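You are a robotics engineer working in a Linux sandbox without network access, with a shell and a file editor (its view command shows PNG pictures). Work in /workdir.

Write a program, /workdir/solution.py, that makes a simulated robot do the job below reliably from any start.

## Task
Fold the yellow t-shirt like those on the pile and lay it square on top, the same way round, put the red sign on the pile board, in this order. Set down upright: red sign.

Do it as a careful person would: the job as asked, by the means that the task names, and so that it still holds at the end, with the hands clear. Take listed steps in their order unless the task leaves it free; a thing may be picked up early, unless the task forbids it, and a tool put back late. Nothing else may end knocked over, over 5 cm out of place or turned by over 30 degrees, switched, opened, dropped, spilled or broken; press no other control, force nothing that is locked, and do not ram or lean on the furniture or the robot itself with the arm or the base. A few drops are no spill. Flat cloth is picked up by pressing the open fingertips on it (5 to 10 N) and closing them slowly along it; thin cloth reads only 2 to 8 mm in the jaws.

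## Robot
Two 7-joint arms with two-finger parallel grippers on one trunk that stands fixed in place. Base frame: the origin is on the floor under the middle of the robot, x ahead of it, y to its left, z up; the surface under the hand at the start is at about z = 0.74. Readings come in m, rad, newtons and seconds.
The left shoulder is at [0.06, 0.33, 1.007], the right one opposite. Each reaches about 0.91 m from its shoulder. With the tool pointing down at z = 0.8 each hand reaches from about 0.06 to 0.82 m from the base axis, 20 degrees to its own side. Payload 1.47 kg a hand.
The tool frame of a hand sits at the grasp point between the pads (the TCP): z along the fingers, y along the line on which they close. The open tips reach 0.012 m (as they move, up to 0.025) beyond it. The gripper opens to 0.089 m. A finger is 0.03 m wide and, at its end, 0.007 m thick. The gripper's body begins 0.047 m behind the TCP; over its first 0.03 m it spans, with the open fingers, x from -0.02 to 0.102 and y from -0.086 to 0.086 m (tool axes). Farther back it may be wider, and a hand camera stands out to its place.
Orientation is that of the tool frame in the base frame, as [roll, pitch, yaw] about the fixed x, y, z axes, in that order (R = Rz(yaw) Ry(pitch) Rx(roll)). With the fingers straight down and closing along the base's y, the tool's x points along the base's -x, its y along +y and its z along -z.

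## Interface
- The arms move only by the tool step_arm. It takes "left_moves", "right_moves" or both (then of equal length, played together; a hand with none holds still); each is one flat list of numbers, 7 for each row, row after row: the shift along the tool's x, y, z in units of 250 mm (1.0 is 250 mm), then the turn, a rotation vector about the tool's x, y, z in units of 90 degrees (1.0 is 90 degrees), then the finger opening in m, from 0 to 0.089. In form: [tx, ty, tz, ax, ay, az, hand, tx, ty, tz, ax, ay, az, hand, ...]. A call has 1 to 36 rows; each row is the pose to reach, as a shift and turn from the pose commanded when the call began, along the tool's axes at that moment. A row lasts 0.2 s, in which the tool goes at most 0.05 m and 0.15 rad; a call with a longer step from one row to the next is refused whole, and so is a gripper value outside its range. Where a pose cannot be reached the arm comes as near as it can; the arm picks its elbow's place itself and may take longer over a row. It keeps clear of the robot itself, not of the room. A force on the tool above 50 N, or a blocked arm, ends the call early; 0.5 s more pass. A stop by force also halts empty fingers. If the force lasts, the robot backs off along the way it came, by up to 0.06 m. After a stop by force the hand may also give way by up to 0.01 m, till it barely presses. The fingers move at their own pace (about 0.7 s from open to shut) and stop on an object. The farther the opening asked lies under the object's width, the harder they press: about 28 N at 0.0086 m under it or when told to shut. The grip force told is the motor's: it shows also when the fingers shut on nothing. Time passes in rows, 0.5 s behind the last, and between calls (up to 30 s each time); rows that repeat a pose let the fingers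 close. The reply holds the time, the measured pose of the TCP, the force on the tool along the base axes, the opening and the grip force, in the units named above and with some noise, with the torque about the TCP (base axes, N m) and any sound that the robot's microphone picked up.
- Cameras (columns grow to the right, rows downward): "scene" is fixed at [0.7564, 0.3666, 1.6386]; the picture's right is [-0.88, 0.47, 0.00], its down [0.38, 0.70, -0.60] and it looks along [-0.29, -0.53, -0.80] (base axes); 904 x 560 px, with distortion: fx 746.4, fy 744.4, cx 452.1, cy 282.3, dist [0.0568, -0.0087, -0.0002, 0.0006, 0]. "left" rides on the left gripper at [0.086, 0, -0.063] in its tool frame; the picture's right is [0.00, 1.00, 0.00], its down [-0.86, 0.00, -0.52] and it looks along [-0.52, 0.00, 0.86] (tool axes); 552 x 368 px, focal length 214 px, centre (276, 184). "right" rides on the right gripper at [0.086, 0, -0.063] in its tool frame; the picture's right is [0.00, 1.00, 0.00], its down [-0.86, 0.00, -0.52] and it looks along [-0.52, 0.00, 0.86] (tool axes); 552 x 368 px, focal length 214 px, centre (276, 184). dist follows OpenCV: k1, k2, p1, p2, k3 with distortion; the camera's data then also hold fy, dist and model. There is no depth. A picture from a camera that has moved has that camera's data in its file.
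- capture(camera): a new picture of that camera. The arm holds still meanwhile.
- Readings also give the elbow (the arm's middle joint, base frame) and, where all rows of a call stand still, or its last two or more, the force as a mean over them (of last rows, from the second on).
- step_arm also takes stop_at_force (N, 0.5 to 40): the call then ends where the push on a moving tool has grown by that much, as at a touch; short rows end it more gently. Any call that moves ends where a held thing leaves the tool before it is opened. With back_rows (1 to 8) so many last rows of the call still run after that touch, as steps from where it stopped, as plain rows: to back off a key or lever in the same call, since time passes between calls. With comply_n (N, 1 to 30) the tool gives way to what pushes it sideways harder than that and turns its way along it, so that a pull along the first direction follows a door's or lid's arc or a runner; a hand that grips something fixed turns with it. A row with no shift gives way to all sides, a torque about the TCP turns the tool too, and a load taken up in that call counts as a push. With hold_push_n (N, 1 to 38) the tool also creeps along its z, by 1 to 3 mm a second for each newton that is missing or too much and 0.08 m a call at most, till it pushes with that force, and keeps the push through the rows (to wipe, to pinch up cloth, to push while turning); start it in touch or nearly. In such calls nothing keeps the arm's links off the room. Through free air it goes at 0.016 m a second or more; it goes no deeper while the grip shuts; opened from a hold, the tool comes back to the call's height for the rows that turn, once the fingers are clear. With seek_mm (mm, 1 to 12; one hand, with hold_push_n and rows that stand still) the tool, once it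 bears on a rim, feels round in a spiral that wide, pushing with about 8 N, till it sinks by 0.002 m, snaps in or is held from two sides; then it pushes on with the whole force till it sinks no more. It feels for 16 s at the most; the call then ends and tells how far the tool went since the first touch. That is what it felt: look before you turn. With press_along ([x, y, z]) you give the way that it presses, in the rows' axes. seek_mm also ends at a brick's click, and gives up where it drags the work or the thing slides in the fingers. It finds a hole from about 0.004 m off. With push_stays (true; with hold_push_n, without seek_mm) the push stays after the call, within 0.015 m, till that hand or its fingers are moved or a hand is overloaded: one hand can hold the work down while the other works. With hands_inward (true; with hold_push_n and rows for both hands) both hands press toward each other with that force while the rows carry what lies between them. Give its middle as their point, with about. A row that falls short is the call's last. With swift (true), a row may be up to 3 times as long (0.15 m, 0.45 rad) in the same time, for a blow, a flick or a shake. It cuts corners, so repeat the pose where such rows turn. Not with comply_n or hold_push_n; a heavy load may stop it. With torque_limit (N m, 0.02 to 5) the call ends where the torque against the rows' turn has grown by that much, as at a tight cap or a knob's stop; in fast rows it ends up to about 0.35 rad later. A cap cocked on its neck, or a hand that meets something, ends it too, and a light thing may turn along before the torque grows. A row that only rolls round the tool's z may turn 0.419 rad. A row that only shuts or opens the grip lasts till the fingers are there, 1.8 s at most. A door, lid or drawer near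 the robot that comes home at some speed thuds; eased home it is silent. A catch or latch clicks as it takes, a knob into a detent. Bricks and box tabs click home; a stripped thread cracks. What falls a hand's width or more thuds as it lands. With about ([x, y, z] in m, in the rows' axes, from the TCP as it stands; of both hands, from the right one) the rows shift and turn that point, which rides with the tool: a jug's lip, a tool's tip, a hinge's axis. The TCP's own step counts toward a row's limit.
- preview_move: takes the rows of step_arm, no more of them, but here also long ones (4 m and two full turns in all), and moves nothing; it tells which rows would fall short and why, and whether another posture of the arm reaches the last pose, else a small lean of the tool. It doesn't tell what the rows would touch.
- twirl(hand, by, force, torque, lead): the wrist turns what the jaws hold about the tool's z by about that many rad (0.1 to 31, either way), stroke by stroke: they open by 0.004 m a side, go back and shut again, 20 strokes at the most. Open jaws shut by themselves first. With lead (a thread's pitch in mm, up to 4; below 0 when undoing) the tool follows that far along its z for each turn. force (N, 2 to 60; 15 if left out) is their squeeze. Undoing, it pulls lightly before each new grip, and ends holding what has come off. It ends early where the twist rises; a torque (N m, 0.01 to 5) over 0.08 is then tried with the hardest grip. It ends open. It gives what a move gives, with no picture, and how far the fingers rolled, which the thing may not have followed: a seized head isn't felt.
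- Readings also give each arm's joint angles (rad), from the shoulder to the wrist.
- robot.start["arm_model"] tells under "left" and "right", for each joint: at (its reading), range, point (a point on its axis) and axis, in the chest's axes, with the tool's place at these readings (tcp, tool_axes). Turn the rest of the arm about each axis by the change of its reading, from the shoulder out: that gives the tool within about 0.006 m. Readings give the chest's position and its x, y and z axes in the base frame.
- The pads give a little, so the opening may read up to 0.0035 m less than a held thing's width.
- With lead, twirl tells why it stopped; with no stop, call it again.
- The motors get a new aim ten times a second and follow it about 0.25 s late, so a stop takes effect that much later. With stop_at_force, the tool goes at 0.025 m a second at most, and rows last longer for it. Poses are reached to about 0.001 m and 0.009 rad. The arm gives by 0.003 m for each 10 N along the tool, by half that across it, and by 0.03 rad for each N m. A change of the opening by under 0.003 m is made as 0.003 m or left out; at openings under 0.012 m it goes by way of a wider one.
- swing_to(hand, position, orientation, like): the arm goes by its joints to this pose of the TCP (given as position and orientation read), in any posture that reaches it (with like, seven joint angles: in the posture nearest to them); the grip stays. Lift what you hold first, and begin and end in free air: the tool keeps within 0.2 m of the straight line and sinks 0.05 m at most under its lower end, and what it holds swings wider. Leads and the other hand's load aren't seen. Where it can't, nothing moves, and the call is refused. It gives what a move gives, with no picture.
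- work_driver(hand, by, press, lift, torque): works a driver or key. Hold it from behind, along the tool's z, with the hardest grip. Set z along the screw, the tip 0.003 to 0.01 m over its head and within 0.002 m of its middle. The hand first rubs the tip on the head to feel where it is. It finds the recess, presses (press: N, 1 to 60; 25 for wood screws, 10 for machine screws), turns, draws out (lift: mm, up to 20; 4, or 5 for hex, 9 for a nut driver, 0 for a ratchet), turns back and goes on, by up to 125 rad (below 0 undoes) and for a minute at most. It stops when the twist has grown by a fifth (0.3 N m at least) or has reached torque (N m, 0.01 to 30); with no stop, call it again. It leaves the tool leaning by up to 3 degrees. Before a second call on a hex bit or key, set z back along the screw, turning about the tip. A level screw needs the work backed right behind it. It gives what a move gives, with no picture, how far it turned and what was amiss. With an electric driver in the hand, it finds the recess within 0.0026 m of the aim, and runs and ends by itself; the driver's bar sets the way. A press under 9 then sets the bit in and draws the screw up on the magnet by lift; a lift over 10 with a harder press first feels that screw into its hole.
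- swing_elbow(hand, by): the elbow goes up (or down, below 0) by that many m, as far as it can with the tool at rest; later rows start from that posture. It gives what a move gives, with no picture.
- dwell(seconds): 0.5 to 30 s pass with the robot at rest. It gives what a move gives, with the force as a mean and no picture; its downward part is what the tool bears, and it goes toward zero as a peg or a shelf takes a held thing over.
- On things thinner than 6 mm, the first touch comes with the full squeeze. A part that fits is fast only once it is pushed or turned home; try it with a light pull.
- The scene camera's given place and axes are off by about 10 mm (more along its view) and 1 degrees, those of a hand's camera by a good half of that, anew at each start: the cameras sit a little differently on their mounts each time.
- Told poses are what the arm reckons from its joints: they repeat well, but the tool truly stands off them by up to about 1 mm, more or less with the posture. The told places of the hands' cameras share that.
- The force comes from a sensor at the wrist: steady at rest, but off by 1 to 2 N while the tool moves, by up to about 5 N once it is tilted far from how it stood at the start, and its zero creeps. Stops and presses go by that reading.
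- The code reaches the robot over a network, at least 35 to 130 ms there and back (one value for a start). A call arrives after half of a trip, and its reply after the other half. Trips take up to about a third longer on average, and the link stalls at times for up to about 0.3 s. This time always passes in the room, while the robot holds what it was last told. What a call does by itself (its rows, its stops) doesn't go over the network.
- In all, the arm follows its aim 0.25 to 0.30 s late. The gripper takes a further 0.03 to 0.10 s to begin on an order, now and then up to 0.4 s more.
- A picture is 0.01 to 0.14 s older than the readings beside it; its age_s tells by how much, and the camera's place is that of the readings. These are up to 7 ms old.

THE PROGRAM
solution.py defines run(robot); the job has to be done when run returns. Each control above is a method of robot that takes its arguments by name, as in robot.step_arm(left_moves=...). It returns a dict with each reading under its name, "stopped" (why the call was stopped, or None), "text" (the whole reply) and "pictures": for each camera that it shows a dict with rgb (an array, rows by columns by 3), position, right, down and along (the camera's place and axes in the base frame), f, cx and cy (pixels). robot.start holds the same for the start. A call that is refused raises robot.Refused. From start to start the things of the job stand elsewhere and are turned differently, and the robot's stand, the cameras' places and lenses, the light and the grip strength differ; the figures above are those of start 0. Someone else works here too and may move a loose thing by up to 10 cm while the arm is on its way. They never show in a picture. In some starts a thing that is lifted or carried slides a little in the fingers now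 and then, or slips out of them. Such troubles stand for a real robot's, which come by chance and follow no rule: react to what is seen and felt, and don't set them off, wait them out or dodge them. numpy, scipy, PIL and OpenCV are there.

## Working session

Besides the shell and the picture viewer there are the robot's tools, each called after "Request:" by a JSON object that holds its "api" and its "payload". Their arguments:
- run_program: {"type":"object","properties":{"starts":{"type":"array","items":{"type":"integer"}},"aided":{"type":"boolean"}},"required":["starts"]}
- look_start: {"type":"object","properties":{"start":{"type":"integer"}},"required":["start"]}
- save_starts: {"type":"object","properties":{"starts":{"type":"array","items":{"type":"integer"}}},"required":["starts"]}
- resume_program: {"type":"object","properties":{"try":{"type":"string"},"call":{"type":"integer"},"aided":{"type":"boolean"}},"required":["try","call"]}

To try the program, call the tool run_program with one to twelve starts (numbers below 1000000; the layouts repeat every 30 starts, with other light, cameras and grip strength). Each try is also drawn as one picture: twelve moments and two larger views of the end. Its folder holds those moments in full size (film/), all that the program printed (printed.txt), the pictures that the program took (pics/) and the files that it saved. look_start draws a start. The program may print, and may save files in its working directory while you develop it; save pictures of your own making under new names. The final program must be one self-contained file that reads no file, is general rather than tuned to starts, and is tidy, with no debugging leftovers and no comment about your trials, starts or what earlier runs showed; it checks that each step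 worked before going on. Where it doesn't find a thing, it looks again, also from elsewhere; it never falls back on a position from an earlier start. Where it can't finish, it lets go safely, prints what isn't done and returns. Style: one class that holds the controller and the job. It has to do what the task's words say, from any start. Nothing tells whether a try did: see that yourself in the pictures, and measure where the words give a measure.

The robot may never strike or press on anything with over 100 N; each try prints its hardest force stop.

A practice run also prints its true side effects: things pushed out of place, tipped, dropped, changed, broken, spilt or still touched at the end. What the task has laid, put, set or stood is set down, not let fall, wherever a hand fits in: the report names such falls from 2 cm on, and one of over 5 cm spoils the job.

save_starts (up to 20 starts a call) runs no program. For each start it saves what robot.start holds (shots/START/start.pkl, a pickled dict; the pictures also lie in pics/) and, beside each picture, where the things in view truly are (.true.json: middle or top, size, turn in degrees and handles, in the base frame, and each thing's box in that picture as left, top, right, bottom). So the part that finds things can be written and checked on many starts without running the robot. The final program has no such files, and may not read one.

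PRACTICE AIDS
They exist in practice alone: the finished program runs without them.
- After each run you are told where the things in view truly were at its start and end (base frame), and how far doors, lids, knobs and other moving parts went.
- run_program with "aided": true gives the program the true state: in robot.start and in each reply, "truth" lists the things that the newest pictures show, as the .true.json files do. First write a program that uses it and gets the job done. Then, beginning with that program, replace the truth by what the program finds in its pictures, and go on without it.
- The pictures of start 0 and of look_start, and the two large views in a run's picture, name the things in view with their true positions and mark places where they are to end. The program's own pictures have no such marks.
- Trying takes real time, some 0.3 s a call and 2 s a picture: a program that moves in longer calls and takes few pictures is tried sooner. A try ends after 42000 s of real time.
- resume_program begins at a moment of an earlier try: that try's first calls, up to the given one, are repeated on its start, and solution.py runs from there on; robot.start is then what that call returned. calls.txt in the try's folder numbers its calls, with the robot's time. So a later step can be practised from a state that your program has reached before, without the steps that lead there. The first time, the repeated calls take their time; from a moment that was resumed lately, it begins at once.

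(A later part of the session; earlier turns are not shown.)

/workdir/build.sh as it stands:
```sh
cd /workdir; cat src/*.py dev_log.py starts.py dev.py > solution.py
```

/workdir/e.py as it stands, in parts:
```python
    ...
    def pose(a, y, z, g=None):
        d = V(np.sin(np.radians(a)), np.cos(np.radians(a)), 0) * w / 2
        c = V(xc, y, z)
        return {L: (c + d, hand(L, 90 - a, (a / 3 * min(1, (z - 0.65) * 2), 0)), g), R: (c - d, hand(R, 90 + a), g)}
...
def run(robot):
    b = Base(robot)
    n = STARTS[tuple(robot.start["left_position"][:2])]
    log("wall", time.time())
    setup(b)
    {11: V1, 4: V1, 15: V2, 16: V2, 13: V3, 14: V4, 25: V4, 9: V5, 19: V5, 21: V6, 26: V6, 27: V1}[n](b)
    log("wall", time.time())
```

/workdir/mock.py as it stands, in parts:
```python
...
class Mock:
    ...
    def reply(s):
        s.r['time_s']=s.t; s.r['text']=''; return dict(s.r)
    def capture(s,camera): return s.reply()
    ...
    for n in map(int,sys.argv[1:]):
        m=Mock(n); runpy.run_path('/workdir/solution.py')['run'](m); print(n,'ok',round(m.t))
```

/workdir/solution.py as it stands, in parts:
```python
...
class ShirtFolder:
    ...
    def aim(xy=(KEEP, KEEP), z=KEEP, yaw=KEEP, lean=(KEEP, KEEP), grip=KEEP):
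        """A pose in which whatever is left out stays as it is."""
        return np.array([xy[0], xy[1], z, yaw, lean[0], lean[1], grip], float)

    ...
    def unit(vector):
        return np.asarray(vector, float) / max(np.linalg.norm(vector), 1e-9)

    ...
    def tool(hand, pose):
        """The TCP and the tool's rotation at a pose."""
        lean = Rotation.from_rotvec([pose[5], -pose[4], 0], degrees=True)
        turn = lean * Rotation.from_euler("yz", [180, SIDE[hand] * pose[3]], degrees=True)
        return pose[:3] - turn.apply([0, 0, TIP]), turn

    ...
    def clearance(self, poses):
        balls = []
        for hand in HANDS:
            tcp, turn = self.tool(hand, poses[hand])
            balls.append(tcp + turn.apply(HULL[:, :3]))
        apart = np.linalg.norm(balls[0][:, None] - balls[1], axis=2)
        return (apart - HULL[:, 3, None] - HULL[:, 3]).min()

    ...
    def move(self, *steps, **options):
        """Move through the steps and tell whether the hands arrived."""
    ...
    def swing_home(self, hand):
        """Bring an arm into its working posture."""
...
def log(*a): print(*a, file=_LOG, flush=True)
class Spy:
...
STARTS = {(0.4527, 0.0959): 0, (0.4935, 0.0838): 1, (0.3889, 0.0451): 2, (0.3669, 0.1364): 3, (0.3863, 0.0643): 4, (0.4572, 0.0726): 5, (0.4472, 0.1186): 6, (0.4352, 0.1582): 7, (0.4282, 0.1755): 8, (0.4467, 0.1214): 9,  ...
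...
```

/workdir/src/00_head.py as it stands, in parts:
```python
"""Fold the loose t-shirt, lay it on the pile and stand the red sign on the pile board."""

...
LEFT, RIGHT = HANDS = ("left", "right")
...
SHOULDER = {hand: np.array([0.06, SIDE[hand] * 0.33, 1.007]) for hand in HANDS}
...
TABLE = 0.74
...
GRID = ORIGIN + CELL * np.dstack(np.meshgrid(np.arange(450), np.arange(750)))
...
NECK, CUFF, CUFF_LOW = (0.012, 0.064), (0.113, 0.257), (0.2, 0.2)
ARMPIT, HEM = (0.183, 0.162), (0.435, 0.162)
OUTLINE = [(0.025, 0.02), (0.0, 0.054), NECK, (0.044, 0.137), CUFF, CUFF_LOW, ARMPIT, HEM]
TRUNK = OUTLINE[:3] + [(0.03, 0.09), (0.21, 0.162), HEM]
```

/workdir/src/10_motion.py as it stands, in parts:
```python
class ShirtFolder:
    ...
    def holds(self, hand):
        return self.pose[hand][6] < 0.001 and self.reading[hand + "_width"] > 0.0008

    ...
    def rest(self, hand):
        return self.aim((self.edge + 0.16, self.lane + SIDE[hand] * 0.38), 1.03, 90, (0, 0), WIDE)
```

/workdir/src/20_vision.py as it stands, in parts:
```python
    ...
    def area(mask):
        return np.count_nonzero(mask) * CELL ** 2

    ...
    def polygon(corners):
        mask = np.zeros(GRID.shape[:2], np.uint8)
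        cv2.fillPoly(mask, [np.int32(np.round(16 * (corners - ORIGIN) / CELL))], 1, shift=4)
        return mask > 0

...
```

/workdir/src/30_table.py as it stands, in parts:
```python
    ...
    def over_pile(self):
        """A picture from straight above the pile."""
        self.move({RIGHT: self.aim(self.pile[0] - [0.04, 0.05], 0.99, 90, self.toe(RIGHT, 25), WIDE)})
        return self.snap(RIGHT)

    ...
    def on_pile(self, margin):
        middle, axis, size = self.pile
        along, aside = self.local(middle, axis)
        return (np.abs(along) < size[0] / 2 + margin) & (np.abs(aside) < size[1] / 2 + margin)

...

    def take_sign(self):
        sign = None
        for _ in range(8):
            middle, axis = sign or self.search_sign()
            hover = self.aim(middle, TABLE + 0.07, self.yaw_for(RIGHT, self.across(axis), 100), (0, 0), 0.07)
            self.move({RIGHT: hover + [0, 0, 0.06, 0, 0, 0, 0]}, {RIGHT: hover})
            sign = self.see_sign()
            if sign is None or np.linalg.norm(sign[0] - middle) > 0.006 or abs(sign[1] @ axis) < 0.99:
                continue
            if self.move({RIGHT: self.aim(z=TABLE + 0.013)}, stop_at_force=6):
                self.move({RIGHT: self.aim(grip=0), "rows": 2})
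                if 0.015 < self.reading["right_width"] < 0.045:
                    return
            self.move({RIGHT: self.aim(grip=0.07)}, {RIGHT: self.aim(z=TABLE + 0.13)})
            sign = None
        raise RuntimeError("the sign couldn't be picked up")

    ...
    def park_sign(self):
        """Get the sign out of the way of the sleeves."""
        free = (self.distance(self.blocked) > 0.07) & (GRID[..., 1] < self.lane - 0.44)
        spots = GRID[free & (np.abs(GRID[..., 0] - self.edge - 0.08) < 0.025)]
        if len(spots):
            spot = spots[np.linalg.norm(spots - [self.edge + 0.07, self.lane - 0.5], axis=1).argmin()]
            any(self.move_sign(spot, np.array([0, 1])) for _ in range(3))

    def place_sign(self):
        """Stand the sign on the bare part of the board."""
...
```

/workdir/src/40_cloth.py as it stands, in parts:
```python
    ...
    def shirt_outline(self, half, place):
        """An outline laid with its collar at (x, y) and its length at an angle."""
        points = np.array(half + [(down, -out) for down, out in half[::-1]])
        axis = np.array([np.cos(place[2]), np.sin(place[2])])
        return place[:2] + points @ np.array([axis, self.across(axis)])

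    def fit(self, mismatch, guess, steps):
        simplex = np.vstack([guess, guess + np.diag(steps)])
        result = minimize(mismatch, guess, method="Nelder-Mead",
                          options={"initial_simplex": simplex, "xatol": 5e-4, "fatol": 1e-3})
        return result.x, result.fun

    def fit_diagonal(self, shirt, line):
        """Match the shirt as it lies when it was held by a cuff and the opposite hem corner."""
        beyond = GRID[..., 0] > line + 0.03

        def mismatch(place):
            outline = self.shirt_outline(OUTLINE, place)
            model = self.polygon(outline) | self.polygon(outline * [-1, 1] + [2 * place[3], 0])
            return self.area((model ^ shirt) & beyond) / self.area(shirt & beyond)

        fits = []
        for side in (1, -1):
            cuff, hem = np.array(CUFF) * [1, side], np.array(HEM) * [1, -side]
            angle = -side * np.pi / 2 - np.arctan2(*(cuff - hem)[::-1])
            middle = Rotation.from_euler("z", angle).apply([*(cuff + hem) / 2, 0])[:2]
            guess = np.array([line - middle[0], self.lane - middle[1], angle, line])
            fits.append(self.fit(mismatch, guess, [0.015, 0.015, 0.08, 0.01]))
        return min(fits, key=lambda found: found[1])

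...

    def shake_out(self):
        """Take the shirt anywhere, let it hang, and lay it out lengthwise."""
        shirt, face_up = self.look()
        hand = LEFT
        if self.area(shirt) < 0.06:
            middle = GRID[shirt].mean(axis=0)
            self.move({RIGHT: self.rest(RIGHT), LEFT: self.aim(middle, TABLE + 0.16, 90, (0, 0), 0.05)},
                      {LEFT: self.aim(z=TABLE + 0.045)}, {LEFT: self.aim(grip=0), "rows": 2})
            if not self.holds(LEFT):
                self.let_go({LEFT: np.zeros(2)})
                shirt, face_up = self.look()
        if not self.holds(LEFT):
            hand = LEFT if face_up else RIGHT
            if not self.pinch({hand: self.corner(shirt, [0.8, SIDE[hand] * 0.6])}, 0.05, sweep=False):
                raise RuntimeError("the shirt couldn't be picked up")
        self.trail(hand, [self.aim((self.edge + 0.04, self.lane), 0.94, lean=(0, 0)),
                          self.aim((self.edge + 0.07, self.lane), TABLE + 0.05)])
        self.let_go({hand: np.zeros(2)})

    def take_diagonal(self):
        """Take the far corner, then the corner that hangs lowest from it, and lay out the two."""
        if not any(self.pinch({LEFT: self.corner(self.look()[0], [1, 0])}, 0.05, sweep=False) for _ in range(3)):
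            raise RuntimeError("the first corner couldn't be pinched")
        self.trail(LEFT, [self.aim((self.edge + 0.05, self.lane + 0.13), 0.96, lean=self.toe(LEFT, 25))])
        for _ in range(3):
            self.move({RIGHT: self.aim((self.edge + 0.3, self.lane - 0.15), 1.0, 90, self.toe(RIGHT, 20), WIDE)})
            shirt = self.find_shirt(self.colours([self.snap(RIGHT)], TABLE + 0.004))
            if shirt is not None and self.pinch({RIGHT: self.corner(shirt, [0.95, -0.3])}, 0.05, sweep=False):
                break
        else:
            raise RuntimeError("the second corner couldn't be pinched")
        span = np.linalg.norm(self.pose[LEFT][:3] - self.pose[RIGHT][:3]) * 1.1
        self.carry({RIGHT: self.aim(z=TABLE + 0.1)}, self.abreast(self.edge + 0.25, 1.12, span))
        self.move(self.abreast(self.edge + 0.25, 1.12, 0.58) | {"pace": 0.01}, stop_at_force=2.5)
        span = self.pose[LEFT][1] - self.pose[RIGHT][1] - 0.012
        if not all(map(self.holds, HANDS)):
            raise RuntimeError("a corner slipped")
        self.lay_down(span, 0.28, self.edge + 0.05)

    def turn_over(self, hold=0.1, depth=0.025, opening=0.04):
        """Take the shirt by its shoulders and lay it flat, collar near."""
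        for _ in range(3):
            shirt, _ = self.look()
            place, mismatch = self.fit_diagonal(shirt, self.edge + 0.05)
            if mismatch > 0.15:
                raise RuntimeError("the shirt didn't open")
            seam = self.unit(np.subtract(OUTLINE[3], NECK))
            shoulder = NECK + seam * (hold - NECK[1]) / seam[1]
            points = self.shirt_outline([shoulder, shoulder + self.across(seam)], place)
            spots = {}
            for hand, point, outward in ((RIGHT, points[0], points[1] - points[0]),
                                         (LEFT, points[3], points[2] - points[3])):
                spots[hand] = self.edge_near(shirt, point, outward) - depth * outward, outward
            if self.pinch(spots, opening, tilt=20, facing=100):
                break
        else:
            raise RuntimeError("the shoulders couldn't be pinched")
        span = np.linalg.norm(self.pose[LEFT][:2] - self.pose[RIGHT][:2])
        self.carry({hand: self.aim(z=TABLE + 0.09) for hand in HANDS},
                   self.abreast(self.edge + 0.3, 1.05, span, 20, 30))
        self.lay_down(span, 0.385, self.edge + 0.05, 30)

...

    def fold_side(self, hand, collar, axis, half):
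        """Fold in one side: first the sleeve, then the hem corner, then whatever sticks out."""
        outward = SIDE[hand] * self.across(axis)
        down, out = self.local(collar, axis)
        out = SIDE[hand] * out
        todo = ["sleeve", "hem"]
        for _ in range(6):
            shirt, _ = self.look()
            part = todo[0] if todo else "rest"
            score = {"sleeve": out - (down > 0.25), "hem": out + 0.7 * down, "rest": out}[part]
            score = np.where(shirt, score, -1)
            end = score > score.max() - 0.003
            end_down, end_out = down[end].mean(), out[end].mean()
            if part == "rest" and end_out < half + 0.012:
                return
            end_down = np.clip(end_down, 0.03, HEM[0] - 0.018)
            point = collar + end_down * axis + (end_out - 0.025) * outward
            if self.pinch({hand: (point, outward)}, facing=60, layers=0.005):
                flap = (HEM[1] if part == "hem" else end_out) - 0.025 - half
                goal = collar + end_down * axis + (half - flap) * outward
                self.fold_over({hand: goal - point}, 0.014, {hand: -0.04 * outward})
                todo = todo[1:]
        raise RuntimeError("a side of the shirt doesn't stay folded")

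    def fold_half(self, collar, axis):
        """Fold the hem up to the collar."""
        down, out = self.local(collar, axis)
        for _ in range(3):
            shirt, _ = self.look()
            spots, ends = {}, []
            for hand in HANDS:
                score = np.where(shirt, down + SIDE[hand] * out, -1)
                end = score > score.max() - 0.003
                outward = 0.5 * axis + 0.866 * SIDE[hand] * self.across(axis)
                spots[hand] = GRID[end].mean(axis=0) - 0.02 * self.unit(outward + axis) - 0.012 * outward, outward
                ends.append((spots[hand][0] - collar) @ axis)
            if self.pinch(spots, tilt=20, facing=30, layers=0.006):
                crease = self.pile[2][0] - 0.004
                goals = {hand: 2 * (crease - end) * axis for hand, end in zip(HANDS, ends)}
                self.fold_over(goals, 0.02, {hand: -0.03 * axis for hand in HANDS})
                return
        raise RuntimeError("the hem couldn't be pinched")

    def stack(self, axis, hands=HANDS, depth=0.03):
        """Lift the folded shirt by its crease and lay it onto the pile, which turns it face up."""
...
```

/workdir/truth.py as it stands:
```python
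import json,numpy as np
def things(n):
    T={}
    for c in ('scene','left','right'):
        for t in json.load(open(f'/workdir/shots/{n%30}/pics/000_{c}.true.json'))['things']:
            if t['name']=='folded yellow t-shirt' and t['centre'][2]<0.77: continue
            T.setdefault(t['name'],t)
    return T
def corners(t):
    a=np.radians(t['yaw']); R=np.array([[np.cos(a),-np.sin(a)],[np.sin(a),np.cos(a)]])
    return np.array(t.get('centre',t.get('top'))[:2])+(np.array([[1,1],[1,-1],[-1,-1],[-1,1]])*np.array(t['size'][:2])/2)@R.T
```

View /workdir/v/a.png

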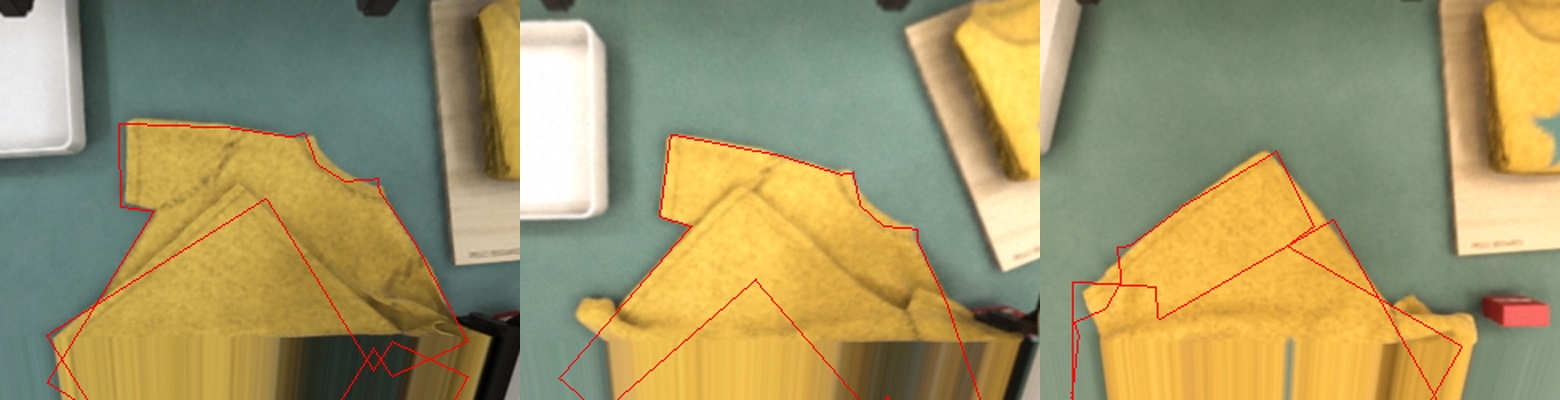

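```bash
cd /workdir && python3 - <<'E'
s=open('src/00_head.py').read()
s=s.replace("[(0.025, 0.02), (0.0, 0.054)","[(0.018, 0.02), (0.0, 0.054)")
open('src/00_head.py','w').write(s)
s=open('src/40_cloth.py').read()
s=s.replace('''        beyond = GRID[..., 0] > line + 0.03

        def mismatch(place):
            outline = self.shirt_outline(OUTLINE, place)
            model = self.polygon(outline) | self.polygon(outline * [-1, 1] + [2 * place[3], 0])
            return self.area((model ^ shirt) & beyond) / self.area(shirt & beyond)
''','''        beyond = GRID[..., 0] > line + 0.08

        def mismatch(place):
            model = self.polygon(self.shirt_outline(OUTLINE, place))
            return self.area((model ^ shirt) & beyond) / max(self.area(shirt & beyond), 0.01)
''')
s=s.replace('''            guess = np.array([line - middle[0], self.lane - middle[1], angle, line])
            fits.append(self.fit(mismatch, guess, [0.015, 0.015, 0.08, 0.01]))
''','''            guess = np.array([line - middle[0], self.lane - middle[1], angle])
            place, left_over = self.fit(mismatch, guess, [0.015, 0.015, 0.08])
            fits.append((place, left_over + (abs(place[2] - angle) > 0.4)))
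''')
open('src/40_cloth.py','w').write(s)
E
cat > src/50_job.py <<'E'

    # ---- The job ----

    def put_down(self):
        """Leave the shirt lying in the lane, with both hands open above it."""
        loaded = [hand for hand in HANDS if self.holds(hand)][:1]
        free = [hand for hand in HANDS if hand not in loaded]
        self.move({hand: self.aim(grip=max(self.pose[hand][6], 0.03)) for hand in free},
                  {hand: self.aim(z=max(self.pose[hand][2], 0.92)) for hand in free},
                  {hand: self.rest(hand) for hand in free})
        for hand in loaded:
            self.move({hand: self.aim(z=max(self.pose[hand][2], 1.05))},
                      {hand: self.aim((self.edge + 0.3, self.lane), 1.2, 90, (30, 0))},
                      {hand: self.aim((self.edge + 0.12, self.lane), TABLE + 0.05, lean=(0, 0))})
            self.let_go({hand: np.zeros(2)})
        self.move({hand: self.rest(hand) for hand in HANDS})
        for hand in HANDS:
            self.swing_home(hand)
E
cat > dev.py <<'E'
import traceback
class Dev(ShirtFolder):
    def let_go(self, strokes):
        self.robot.capture(camera="scene")
        super().let_go(strokes)
    def look(self, *a):
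        r = super().look(*a); log("LOOK", "area", round(self.area(r[0]), 4), "star", r[1], "lane", round(self.lane, 3)); return r
    def fit_diagonal(self, *a):
        r = super().fit_diagonal(*a); log("DIAG", r); return r
    def fit_flat(self, *a):
        r = super().fit_flat(*a); log("FLAT", r); return r
    def pinch(self, spots, *a, **k):
        r = super().pinch(spots, *a, **k); log("PINCH", {h: np.round(np.r_[s], 3).tolist() for h, s in spots.items()}, r); return r
    def lay_down(self, *a):
        for c in HANDS + ("scene",): self.robot.capture(camera=c)
        super().lay_down(*a)
VAR = {  # hold, depth, opening, carry
    0: (0.10, 0.025, 0.04, 2), 3: (0.10, 0.035, 0.035, 1), 6: (0.085, 0.025, 0.04, 2), 8: (0.085, 0.035, 0.035, 1),
    12: (0.13, 0.025, 0.04, 2), 18: (0.13, 0.035, 0.035, 1), 19: (0.10, 0.02, 0.04, 2), 21: (0.10, 0.035, 0.035, 2),
    24: (0.085, 0.02, 0.04, 1), 29: (0.115, 0.025, 0.04, 2), 5: (0.13, 0.02, 0.04, 2), 11: (0.115, 0.02, 0.04, 1)}
def job(b, n):
    hold, depth, opening, carry = VAR.get(n, VAR[0])
    b.survey(); log("SURVEY", b.edge, b.lane, b.pile)
    b.park_sign()
    for attempt in range(2):
        try:
            b.shake_out(); b.take_diagonal(); b.turn_over(hold, depth, opening)
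            break
        except RuntimeError as e:
            log("TROUBLE", e)
            if attempt: return
            b.put_down()
    shirt, up = b.look(); place, m = b.fit_flat(shirt)
    if m > 0.2: return
    collar, axis = place[:2], np.array([np.cos(place[2]), np.sin(place[2])])
    for h in HANDS:
        try: b.fold_side(h, collar, axis, 0.09)
        except RuntimeError as e:
            log("TROUBLE", e); b.put_down()
    b.fold_half(collar, axis)
    b.stack(axis, HANDS if carry == 2 else (RIGHT,))
    b.move({LEFT: b.rest(LEFT)}); b.over_pile()
    b.place_sign(); b.over_pile()
def run(robot):
    b = Dev(Spy(robot))
    try: job(b, STARTS[tuple(robot.start["left_position"][:2])])
    except Exception: log(traceback.format_exc())
E
cat > mock2.py <<'E'
"""Dry run with synthetic masks: reach, clearance, row limits."""
import sys,os,inspect,numpy as np,runpy
os.chdir('/tmp'); sys.path.insert(0,'/workdir')
from mock import Mock
from truth import things,corners
from scipy.spatial.transform import Rotation as Rot
G=runpy.run_path('/workdir/solution.py'); globals().update({k:v for k,v in G.items() if not k.startswith('__')})
class M(Mock):
    def step_arm(s,**kw):
        if kw.get('stop_at_force')==2.5:
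            for h in HANDS: kw[h+'_moves']=kw[h+'_moves'][:28]
        r=super().step_arm(**kw)
        for h in HANDS:
            if s.r[h+'_width']==0: s.r[h+'_width']=0.026 if any(f.function=='take_sign' for f in inspect.stack(0)) else 0.003
        return s.reply()
def make(n):
    T=things(n); c=np.array(T['yellow t-shirt']['centre'][:2])
    class D(Dev):
        worst=(9,''); far=(0,''); k=0
        def survey(s):
            for h in HANDS: s.swing_home(h)
            s.edge=min((0.275,0.325,0.375),key=lambda v:abs(v-(c[0]-0.24))); s.lane=c[1]-0.03; s.blocked=np.zeros(GRID.shape[:2],bool)
            p=T['folded yellow t-shirt']; a=np.radians(p['yaw']+90); s.pile=(np.array(p['centre'][:2]),np.array([np.cos(a),np.sin(a)]),np.array([.229,.189])); s.sign=np.array(T['red sign']['centre'][:2])
        def snap(s,h): return None
        def measure_pile(s): s.over_pile()
        def colours(s,*a):
            z=np.zeros(GRID.shape[:2],bool); return dict(seen=~z,green=~s.polygon(corners(T['pile board'])),yellow=s.on_pile(0),red=z)
        def map_room(s,*a): pass
        def see_sign(s): return s.sign,np.array([0,1.])
        def move_sign(s,spot,axis):
            super().move_sign(spot,axis); s.sign=spot; return True
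        def find_shirt(s,v):
            f=[x.function for x in inspect.stack(0)]; e,l=s.edge,s.lane; flat=np.array([e,l,0.05*(n%3-1)])
            if 'shake_out' in f: return np.linalg.norm(GRID-c,axis=2)<0.11
            if 'take_diagonal' in f: return s.polygon(np.array([[e+.05,l-.05],[e+.05,l+.05],[e+.38,l-0.02]]))
            if 'turn_over' in f:
                side=1 if n%2 else -1; cuff,hem=np.array(CUFF)*[1,side],np.array(HEM)*[1,-side]; a=-side*np.pi/2-np.arctan2(*(cuff-hem)[::-1]); m=Rot.from_euler('z',a).apply([*(cuff+hem)/2,0])[:2]
                return s.polygon(s.shirt_outline(OUTLINE,np.array([e+.05-m[0],l-m[1],a])))&(GRID[...,0]>e+.05)
            if 'fold_side' in f:
                s.k+=1
                if s.k%3: return s.polygon(s.shirt_outline(OUTLINE if n%2 else TRUNK,flat))
            if 'fold_side' in f or 'fold_half' in f: return s.polygon(s.shirt_outline([(0,.092),(.435,.092)],flat))
            if 'stack' in f: return s.polygon(s.shirt_outline([(0,.092),(.229,.092)],flat))
            return s.polygon(s.shirt_outline(TRUNK,flat))
        def plan(s,steps):
            rows=super().plan(steps); who='/'.join(x.function for x in inspect.stack(0)[2:5])
            for r in rows:
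                s.worst=min(s.worst,(round(s.clearance(r),3),who))
                for h in HANDS:
                    tcp,turn=s.tool(h,r[h]); al=turn.apply([0,0,1]); arm=tcp-SHOULDER[h]
                    s.far=max(s.far,(round(np.linalg.norm(arm-0.247*al-0.076*s.unit(arm-(arm@al)*al)),3),who))
            return rows
    return D
for n in map(int,sys.argv[1:]):
    m=M(n); b=make(n)(Spy(m))
    try: job(b,n); e=''
    except RuntimeError as x: e=str(x)+' '+'/'.join(f.name for f in __import__('traceback').extract_tb(x.__traceback__)[2:])
    print(n,round(m.t),*b.worst,*b.far,e)
print([l for l in open('/tmp/log.txt') if 'TROUBLE' in l])
E
sh build.sh; python3 mock2.py 0 3 5 6 7 8 11 12 18 19 21 24 29
```

```text
0 194 0.027 carry/fold_over/fold_half 0.637 let_go/let_go/fold_over 
3 191 0.019 carry/turn_over/job 0.637 let_go/let_go/fold_over 
5 194 0.027 carry/fold_over/fold_half 0.637 carry/stack/job 
6 133 -0.002 carry/turn_over/job 0.617 pinch/pinch/take_diagonal 
7 198 0.027 carry/fold_over/fold_half 0.638 let_go/let_go/fold_over 
8 112 0.112 pinch/pinch/take_diagonal 0.637 carry/trail/take_diagonal 
11 188 0.027 carry/fold_over/fold_half 0.635 let_go/let_go/fold_over 
12 112 0.112 pinch/pinch/take_diagonal 0.637 carry/trail/take_diagonal 
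18 189 0.027 carry/fold_over/fold_half 0.635 let_go/let_go/fold_over 
19 196 0.027 carry/fold_over/fold_half 0.638 let_go/let_go/stack 
21 197 0.019 carry/turn_over/job 0.638 carry/stack/job 
24 189 0.012 carry/turn_over/job 0.637 carry/fold_over/fold_side 
29 196 0.027 carry/fold_over/fold_half 0.637 let_go/let_go/stack 
['TROUBLE the hands would meet\n', 'TROUBLE the hands would meet\n', 'TROUBLE the cloth lies out of reach\n', 'TROUBLE the cloth lies out of reach\n', 'TROUBLE the cloth lies out of reach\n', 'TROUBLE the cloth lies out of reach\n']
```

```bash
cd /workdir && ls && cat src/00_head.py src/10_motion.py
```

```text
a.py
b.py
base.py
build.sh
dev.py
dev_log.py
e.py
kin.py
lib.py
mock.py
mock2.py
off.py
pics
runs
shots
show.py
solution.py
src
start0
starts.py
tools.py
truth.py
v
"""Fold the loose t-shirt, lay it on the pile and stand the red sign on the pile board."""

import itertools

import cv2
import numpy as np
from scipy.optimize import least_squares, minimize
from scipy.spatial.transform import Rotation

LEFT, RIGHT = HANDS = ("left", "right")
SIDE = {LEFT: 1, RIGHT: -1}
SHOULDER = {hand: np.array([0.06, SIDE[hand] * 0.33, 1.007]) for hand in HANDS}
KEEP = np.nan

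TABLE = 0.74
PILE_TOP = TABLE + 0.05
TIP = 0.025  # from the TCP to the fingertips
WIDE = 0.089
POSTURE = [0.1, -0.3, 0.0, 1.8, 0.0, 1.0, -1.4]  # elbow up, wrist in mid range
# Balls (x, y, z, radius) that enclose a hand, in tool axes.
HULL = np.array([
    [0, 0.02, 0.005, 0.016], [0, -0.02, 0.005, 0.016], [0, 0.04, -0.035, 0.025],
    [0, -0.04, -0.035, 0.025], [0.075, 0, -0.075, 0.035], [0, 0, -0.1, 0.055],
    [0, 0, -0.16, 0.055], [0, 0, -0.23, 0.055],
])

# Top views are maps of the table: columns run along x, rows along y.
CELL = 0.002
ORIGIN = np.array([0.1, -0.8])
GRID = ORIGIN + CELL * np.dstack(np.meshgrid(np.arange(450), np.arange(750)))

# Half the outline of the flat shirt: (down from the collar, out from the middle).
NECK, CUFF, CUFF_LOW = (0.012, 0.064), (0.113, 0.257), (0.2, 0.2)
ARMPIT, HEM = (0.183, 0.162), (0.435, 0.162)
OUTLINE = [(0.018, 0.02), (0.0, 0.054), NECK, (0.044, 0.137), CUFF, CUFF_LOW, ARMPIT, HEM]
TRUNK = OUTLINE[:3] + [(0.03, 0.09), (0.21, 0.162), HEM]


class ShirtFolder:
    """Drives both arms through the job.

    A pose is [x, y, z, yaw, lean x, lean y, opening] of the fingertips. The yaw is in degrees
    and mirrored between the hands: at 0 the camera faces the robot, at 90 the other hand.
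    The lean tips the fingers from straight down toward +x and +y, in degrees.
    """

    def __init__(self, robot):
        self.robot = robot
        self.reading = robot.start
        self.pose = {hand: self.aim((0, 0), 0, 90, (0, 0), WIDE) for hand in HANDS}
        self.mount = {hand: np.zeros(6) for hand in HANDS}
        self.edge = self.lane = None  # the table's near edge (x), the middle of its free part (y)
        self.blocked = self.pile = None
        self.note(robot.start)

    # ---- Geometry ----

    @staticmethod
    def aim(xy=(KEEP, KEEP), z=KEEP, yaw=KEEP, lean=(KEEP, KEEP), grip=KEEP):
        """A pose in which whatever is left out stays as it is."""
        return np.array([xy[0], xy[1], z, yaw, lean[0], lean[1], grip], float)

    @staticmethod
    def unit(vector):
        return np.asarray(vector, float) / max(np.linalg.norm(vector), 1e-9)

    @staticmethod
    def across(vector):
        """The vector turned left by a right angle."""
        return np.array([-vector[1], vector[0]])

    @staticmethod
    def toe(hand, degrees, ahead=0):
        """The lean that tips the fingers toward the other hand."""
        return ahead, -SIDE[hand] * degrees

    @staticmethod
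    def yaw_for(hand, closing, near):
        """The yaw nearest to a given one at which the jaws close along a direction."""
        yaw = SIDE[hand] * (np.degrees(np.arctan2(closing[1], closing[0])) - 90)
        return np.clip(near + (yaw - near + 90) % 180 - 90, 0, 305)

    @staticmethod
    def tool(hand, pose):
        """The TCP and the tool's rotation at a pose."""
        lean = Rotation.from_rotvec([pose[5], -pose[4], 0], degrees=True)
        turn = lean * Rotation.from_euler("yz", [180, SIDE[hand] * pose[3]], degrees=True)
        return pose[:3] - turn.apply([0, 0, TIP]), turn

    def reaches(self, hand, pose):
        tcp, turn = self.tool(hand, pose)
        along = turn.apply([0, 0, 1])
        arm = tcp - SHOULDER[hand]
        wrist = arm - 0.247 * along - 0.076 * self.unit(arm - (arm @ along) * along)
        return np.linalg.norm(wrist) < 0.638

    def within_reach(self, hand, pose):
        """The pose, leant away from the shoulder as far as it takes, or else drawn in."""
        pose = pose.copy()
        arm = pose[:3] - SHOULDER[hand]
        outward = self.unit(arm[:2])
        stretched = outward * (np.degrees(np.arccos(-self.unit(arm)[2])) - 16)
        for _ in range(150):
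            if self.reaches(hand, pose):
                break
            if np.linalg.norm(stretched - pose[4:6]) > 2:
                pose[4:6] += 2 * self.unit(stretched - pose[4:6])
            else:
                pose[:2] -= 0.003 * outward
        return pose

    def clearance(self, poses):
        balls = []
        for hand in HANDS:
            tcp, turn = self.tool(hand, poses[hand])
            balls.append(tcp + turn.apply(HULL[:, :3]))
        apart = np.linalg.norm(balls[0][:, None] - balls[1], axis=2)
        return (apart - HULL[:, 3, None] - HULL[:, 3]).min()

    # ---- Motion ----

    def note(self, reply):
        """Take the hands' poses from a reply; the openings stay as they were ordered."""
        self.reading = reply
        for hand, pose in self.pose.items():
            turn = Rotation.from_euler("xyz", reply[hand + "_orientation"])
            along = turn.apply([0, 0, 1])
            lean = self.unit(along[:2]) * np.degrees(np.arccos(np.clip(-along[2], -1, 1)))
            upright = Rotation.from_rotvec([-lean[1], lean[0], 0], degrees=True) * turn
            ahead = upright.apply([-1, 0, 0])
            yaw = SIDE[hand] * np.degrees(np.arctan2(ahead[1], ahead[0]))
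            pose[:3] = reply[hand + "_position"] + TIP * along
            pose[3] += (yaw - pose[3] + 180) % 360 - 180
            pose[4:6] = lean

    def plan(self, steps):
        """Rows through the steps; a step maps hands to poses and may set "pace" and "rows"."""
        rows = [{hand: pose.copy() for hand, pose in self.pose.items()}]
        for step in steps:
            start, change = rows[-1], {}
            count = step.get("rows", 1)
            for hand in HANDS:
                goal = step.get(hand, start[hand])
                goal = np.where(np.isnan(goal), start[hand], goal)
                change[hand] = (self.within_reach(hand, goal) if hand in step else goal) - start[hand]
                way = np.linalg.norm(change[hand][:3]) / step.get("pace", 0.045)
                turn = (abs(change[hand][3]) + np.linalg.norm(change[hand][4:6])) / 8
                count = max(count, int(np.ceil(max(way, turn))))
            for share in np.arange(1, count + 1) / count:
                rows.append({hand: start[hand] + share * change[hand] for hand in HANDS})
        return rows[1:]

    def move(self, *steps, **options):
        """Move through the steps and tell whether the hands arrived."""
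        hands = [hand for hand in HANDS if any(hand in step for step in steps)]
        rows = self.plan(steps)
        if min(map(self.clearance, rows)) < min(0, self.clearance(self.pose) - 0.002):
            raise RuntimeError("the hands would meet")
        for first in range(0, len(rows), 36):
            part = rows[first:first + 36]
            moves = {}
            for hand in hands:
                tcp, turn = self.tool(hand, self.pose[hand])
                flat = moves[hand + "_moves"] = []
                for row in part:
                    to_tcp, to_turn = self.tool(hand, row[hand])
                    flat += list(turn.inv().apply(to_tcp - tcp) / 0.25)
                    flat += list((turn.inv() * to_turn).as_rotvec() / (np.pi / 2))
                    flat.append(min(max(row[hand][6], 0.0), WIDE))
            reply = self.robot.step_arm(**moves, **options)
            self.pose = {hand: pose.copy() for hand, pose in part[-1].items()}
            self.note(reply)
            short = max(np.linalg.norm(self.pose[hand][:3] - part[-1][hand][:3]) for hand in hands)
            if reply["stopped"] or (short > 0.01 and "hold_push_n" not in options):
                return False
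        return True

    def swing_home(self, hand):
        """Bring an arm into its working posture."""
        home = self.aim((0.42, SIDE[hand] * 0.3), 1.08, 90, (0, 0), self.pose[hand][6])
        tcp, turn = self.tool(hand, home)
        reply = self.robot.swing_to(hand=hand, position=tcp.tolist(), like=POSTURE,
                                    orientation=turn.as_euler("xyz").tolist())
        self.pose[hand] = home
        self.note(reply)

    def holds(self, hand):
        return self.pose[hand][6] < 0.001 and self.reading[hand + "_width"] > 0.0008

    def carry(self, *steps, **options):
        """Move with something in the hands, which has to stay there."""
        loaded = [hand for hand in HANDS if self.holds(hand)]
        if not self.move(*steps, **options) or not all(map(self.holds, loaded)):
            raise RuntimeError("the load slipped or the arm was stopped")

    def rest(self, hand):
        return self.aim((self.edge + 0.16, self.lane + SIDE[hand] * 0.38), 1.03, 90, (0, 0), WIDE)
```

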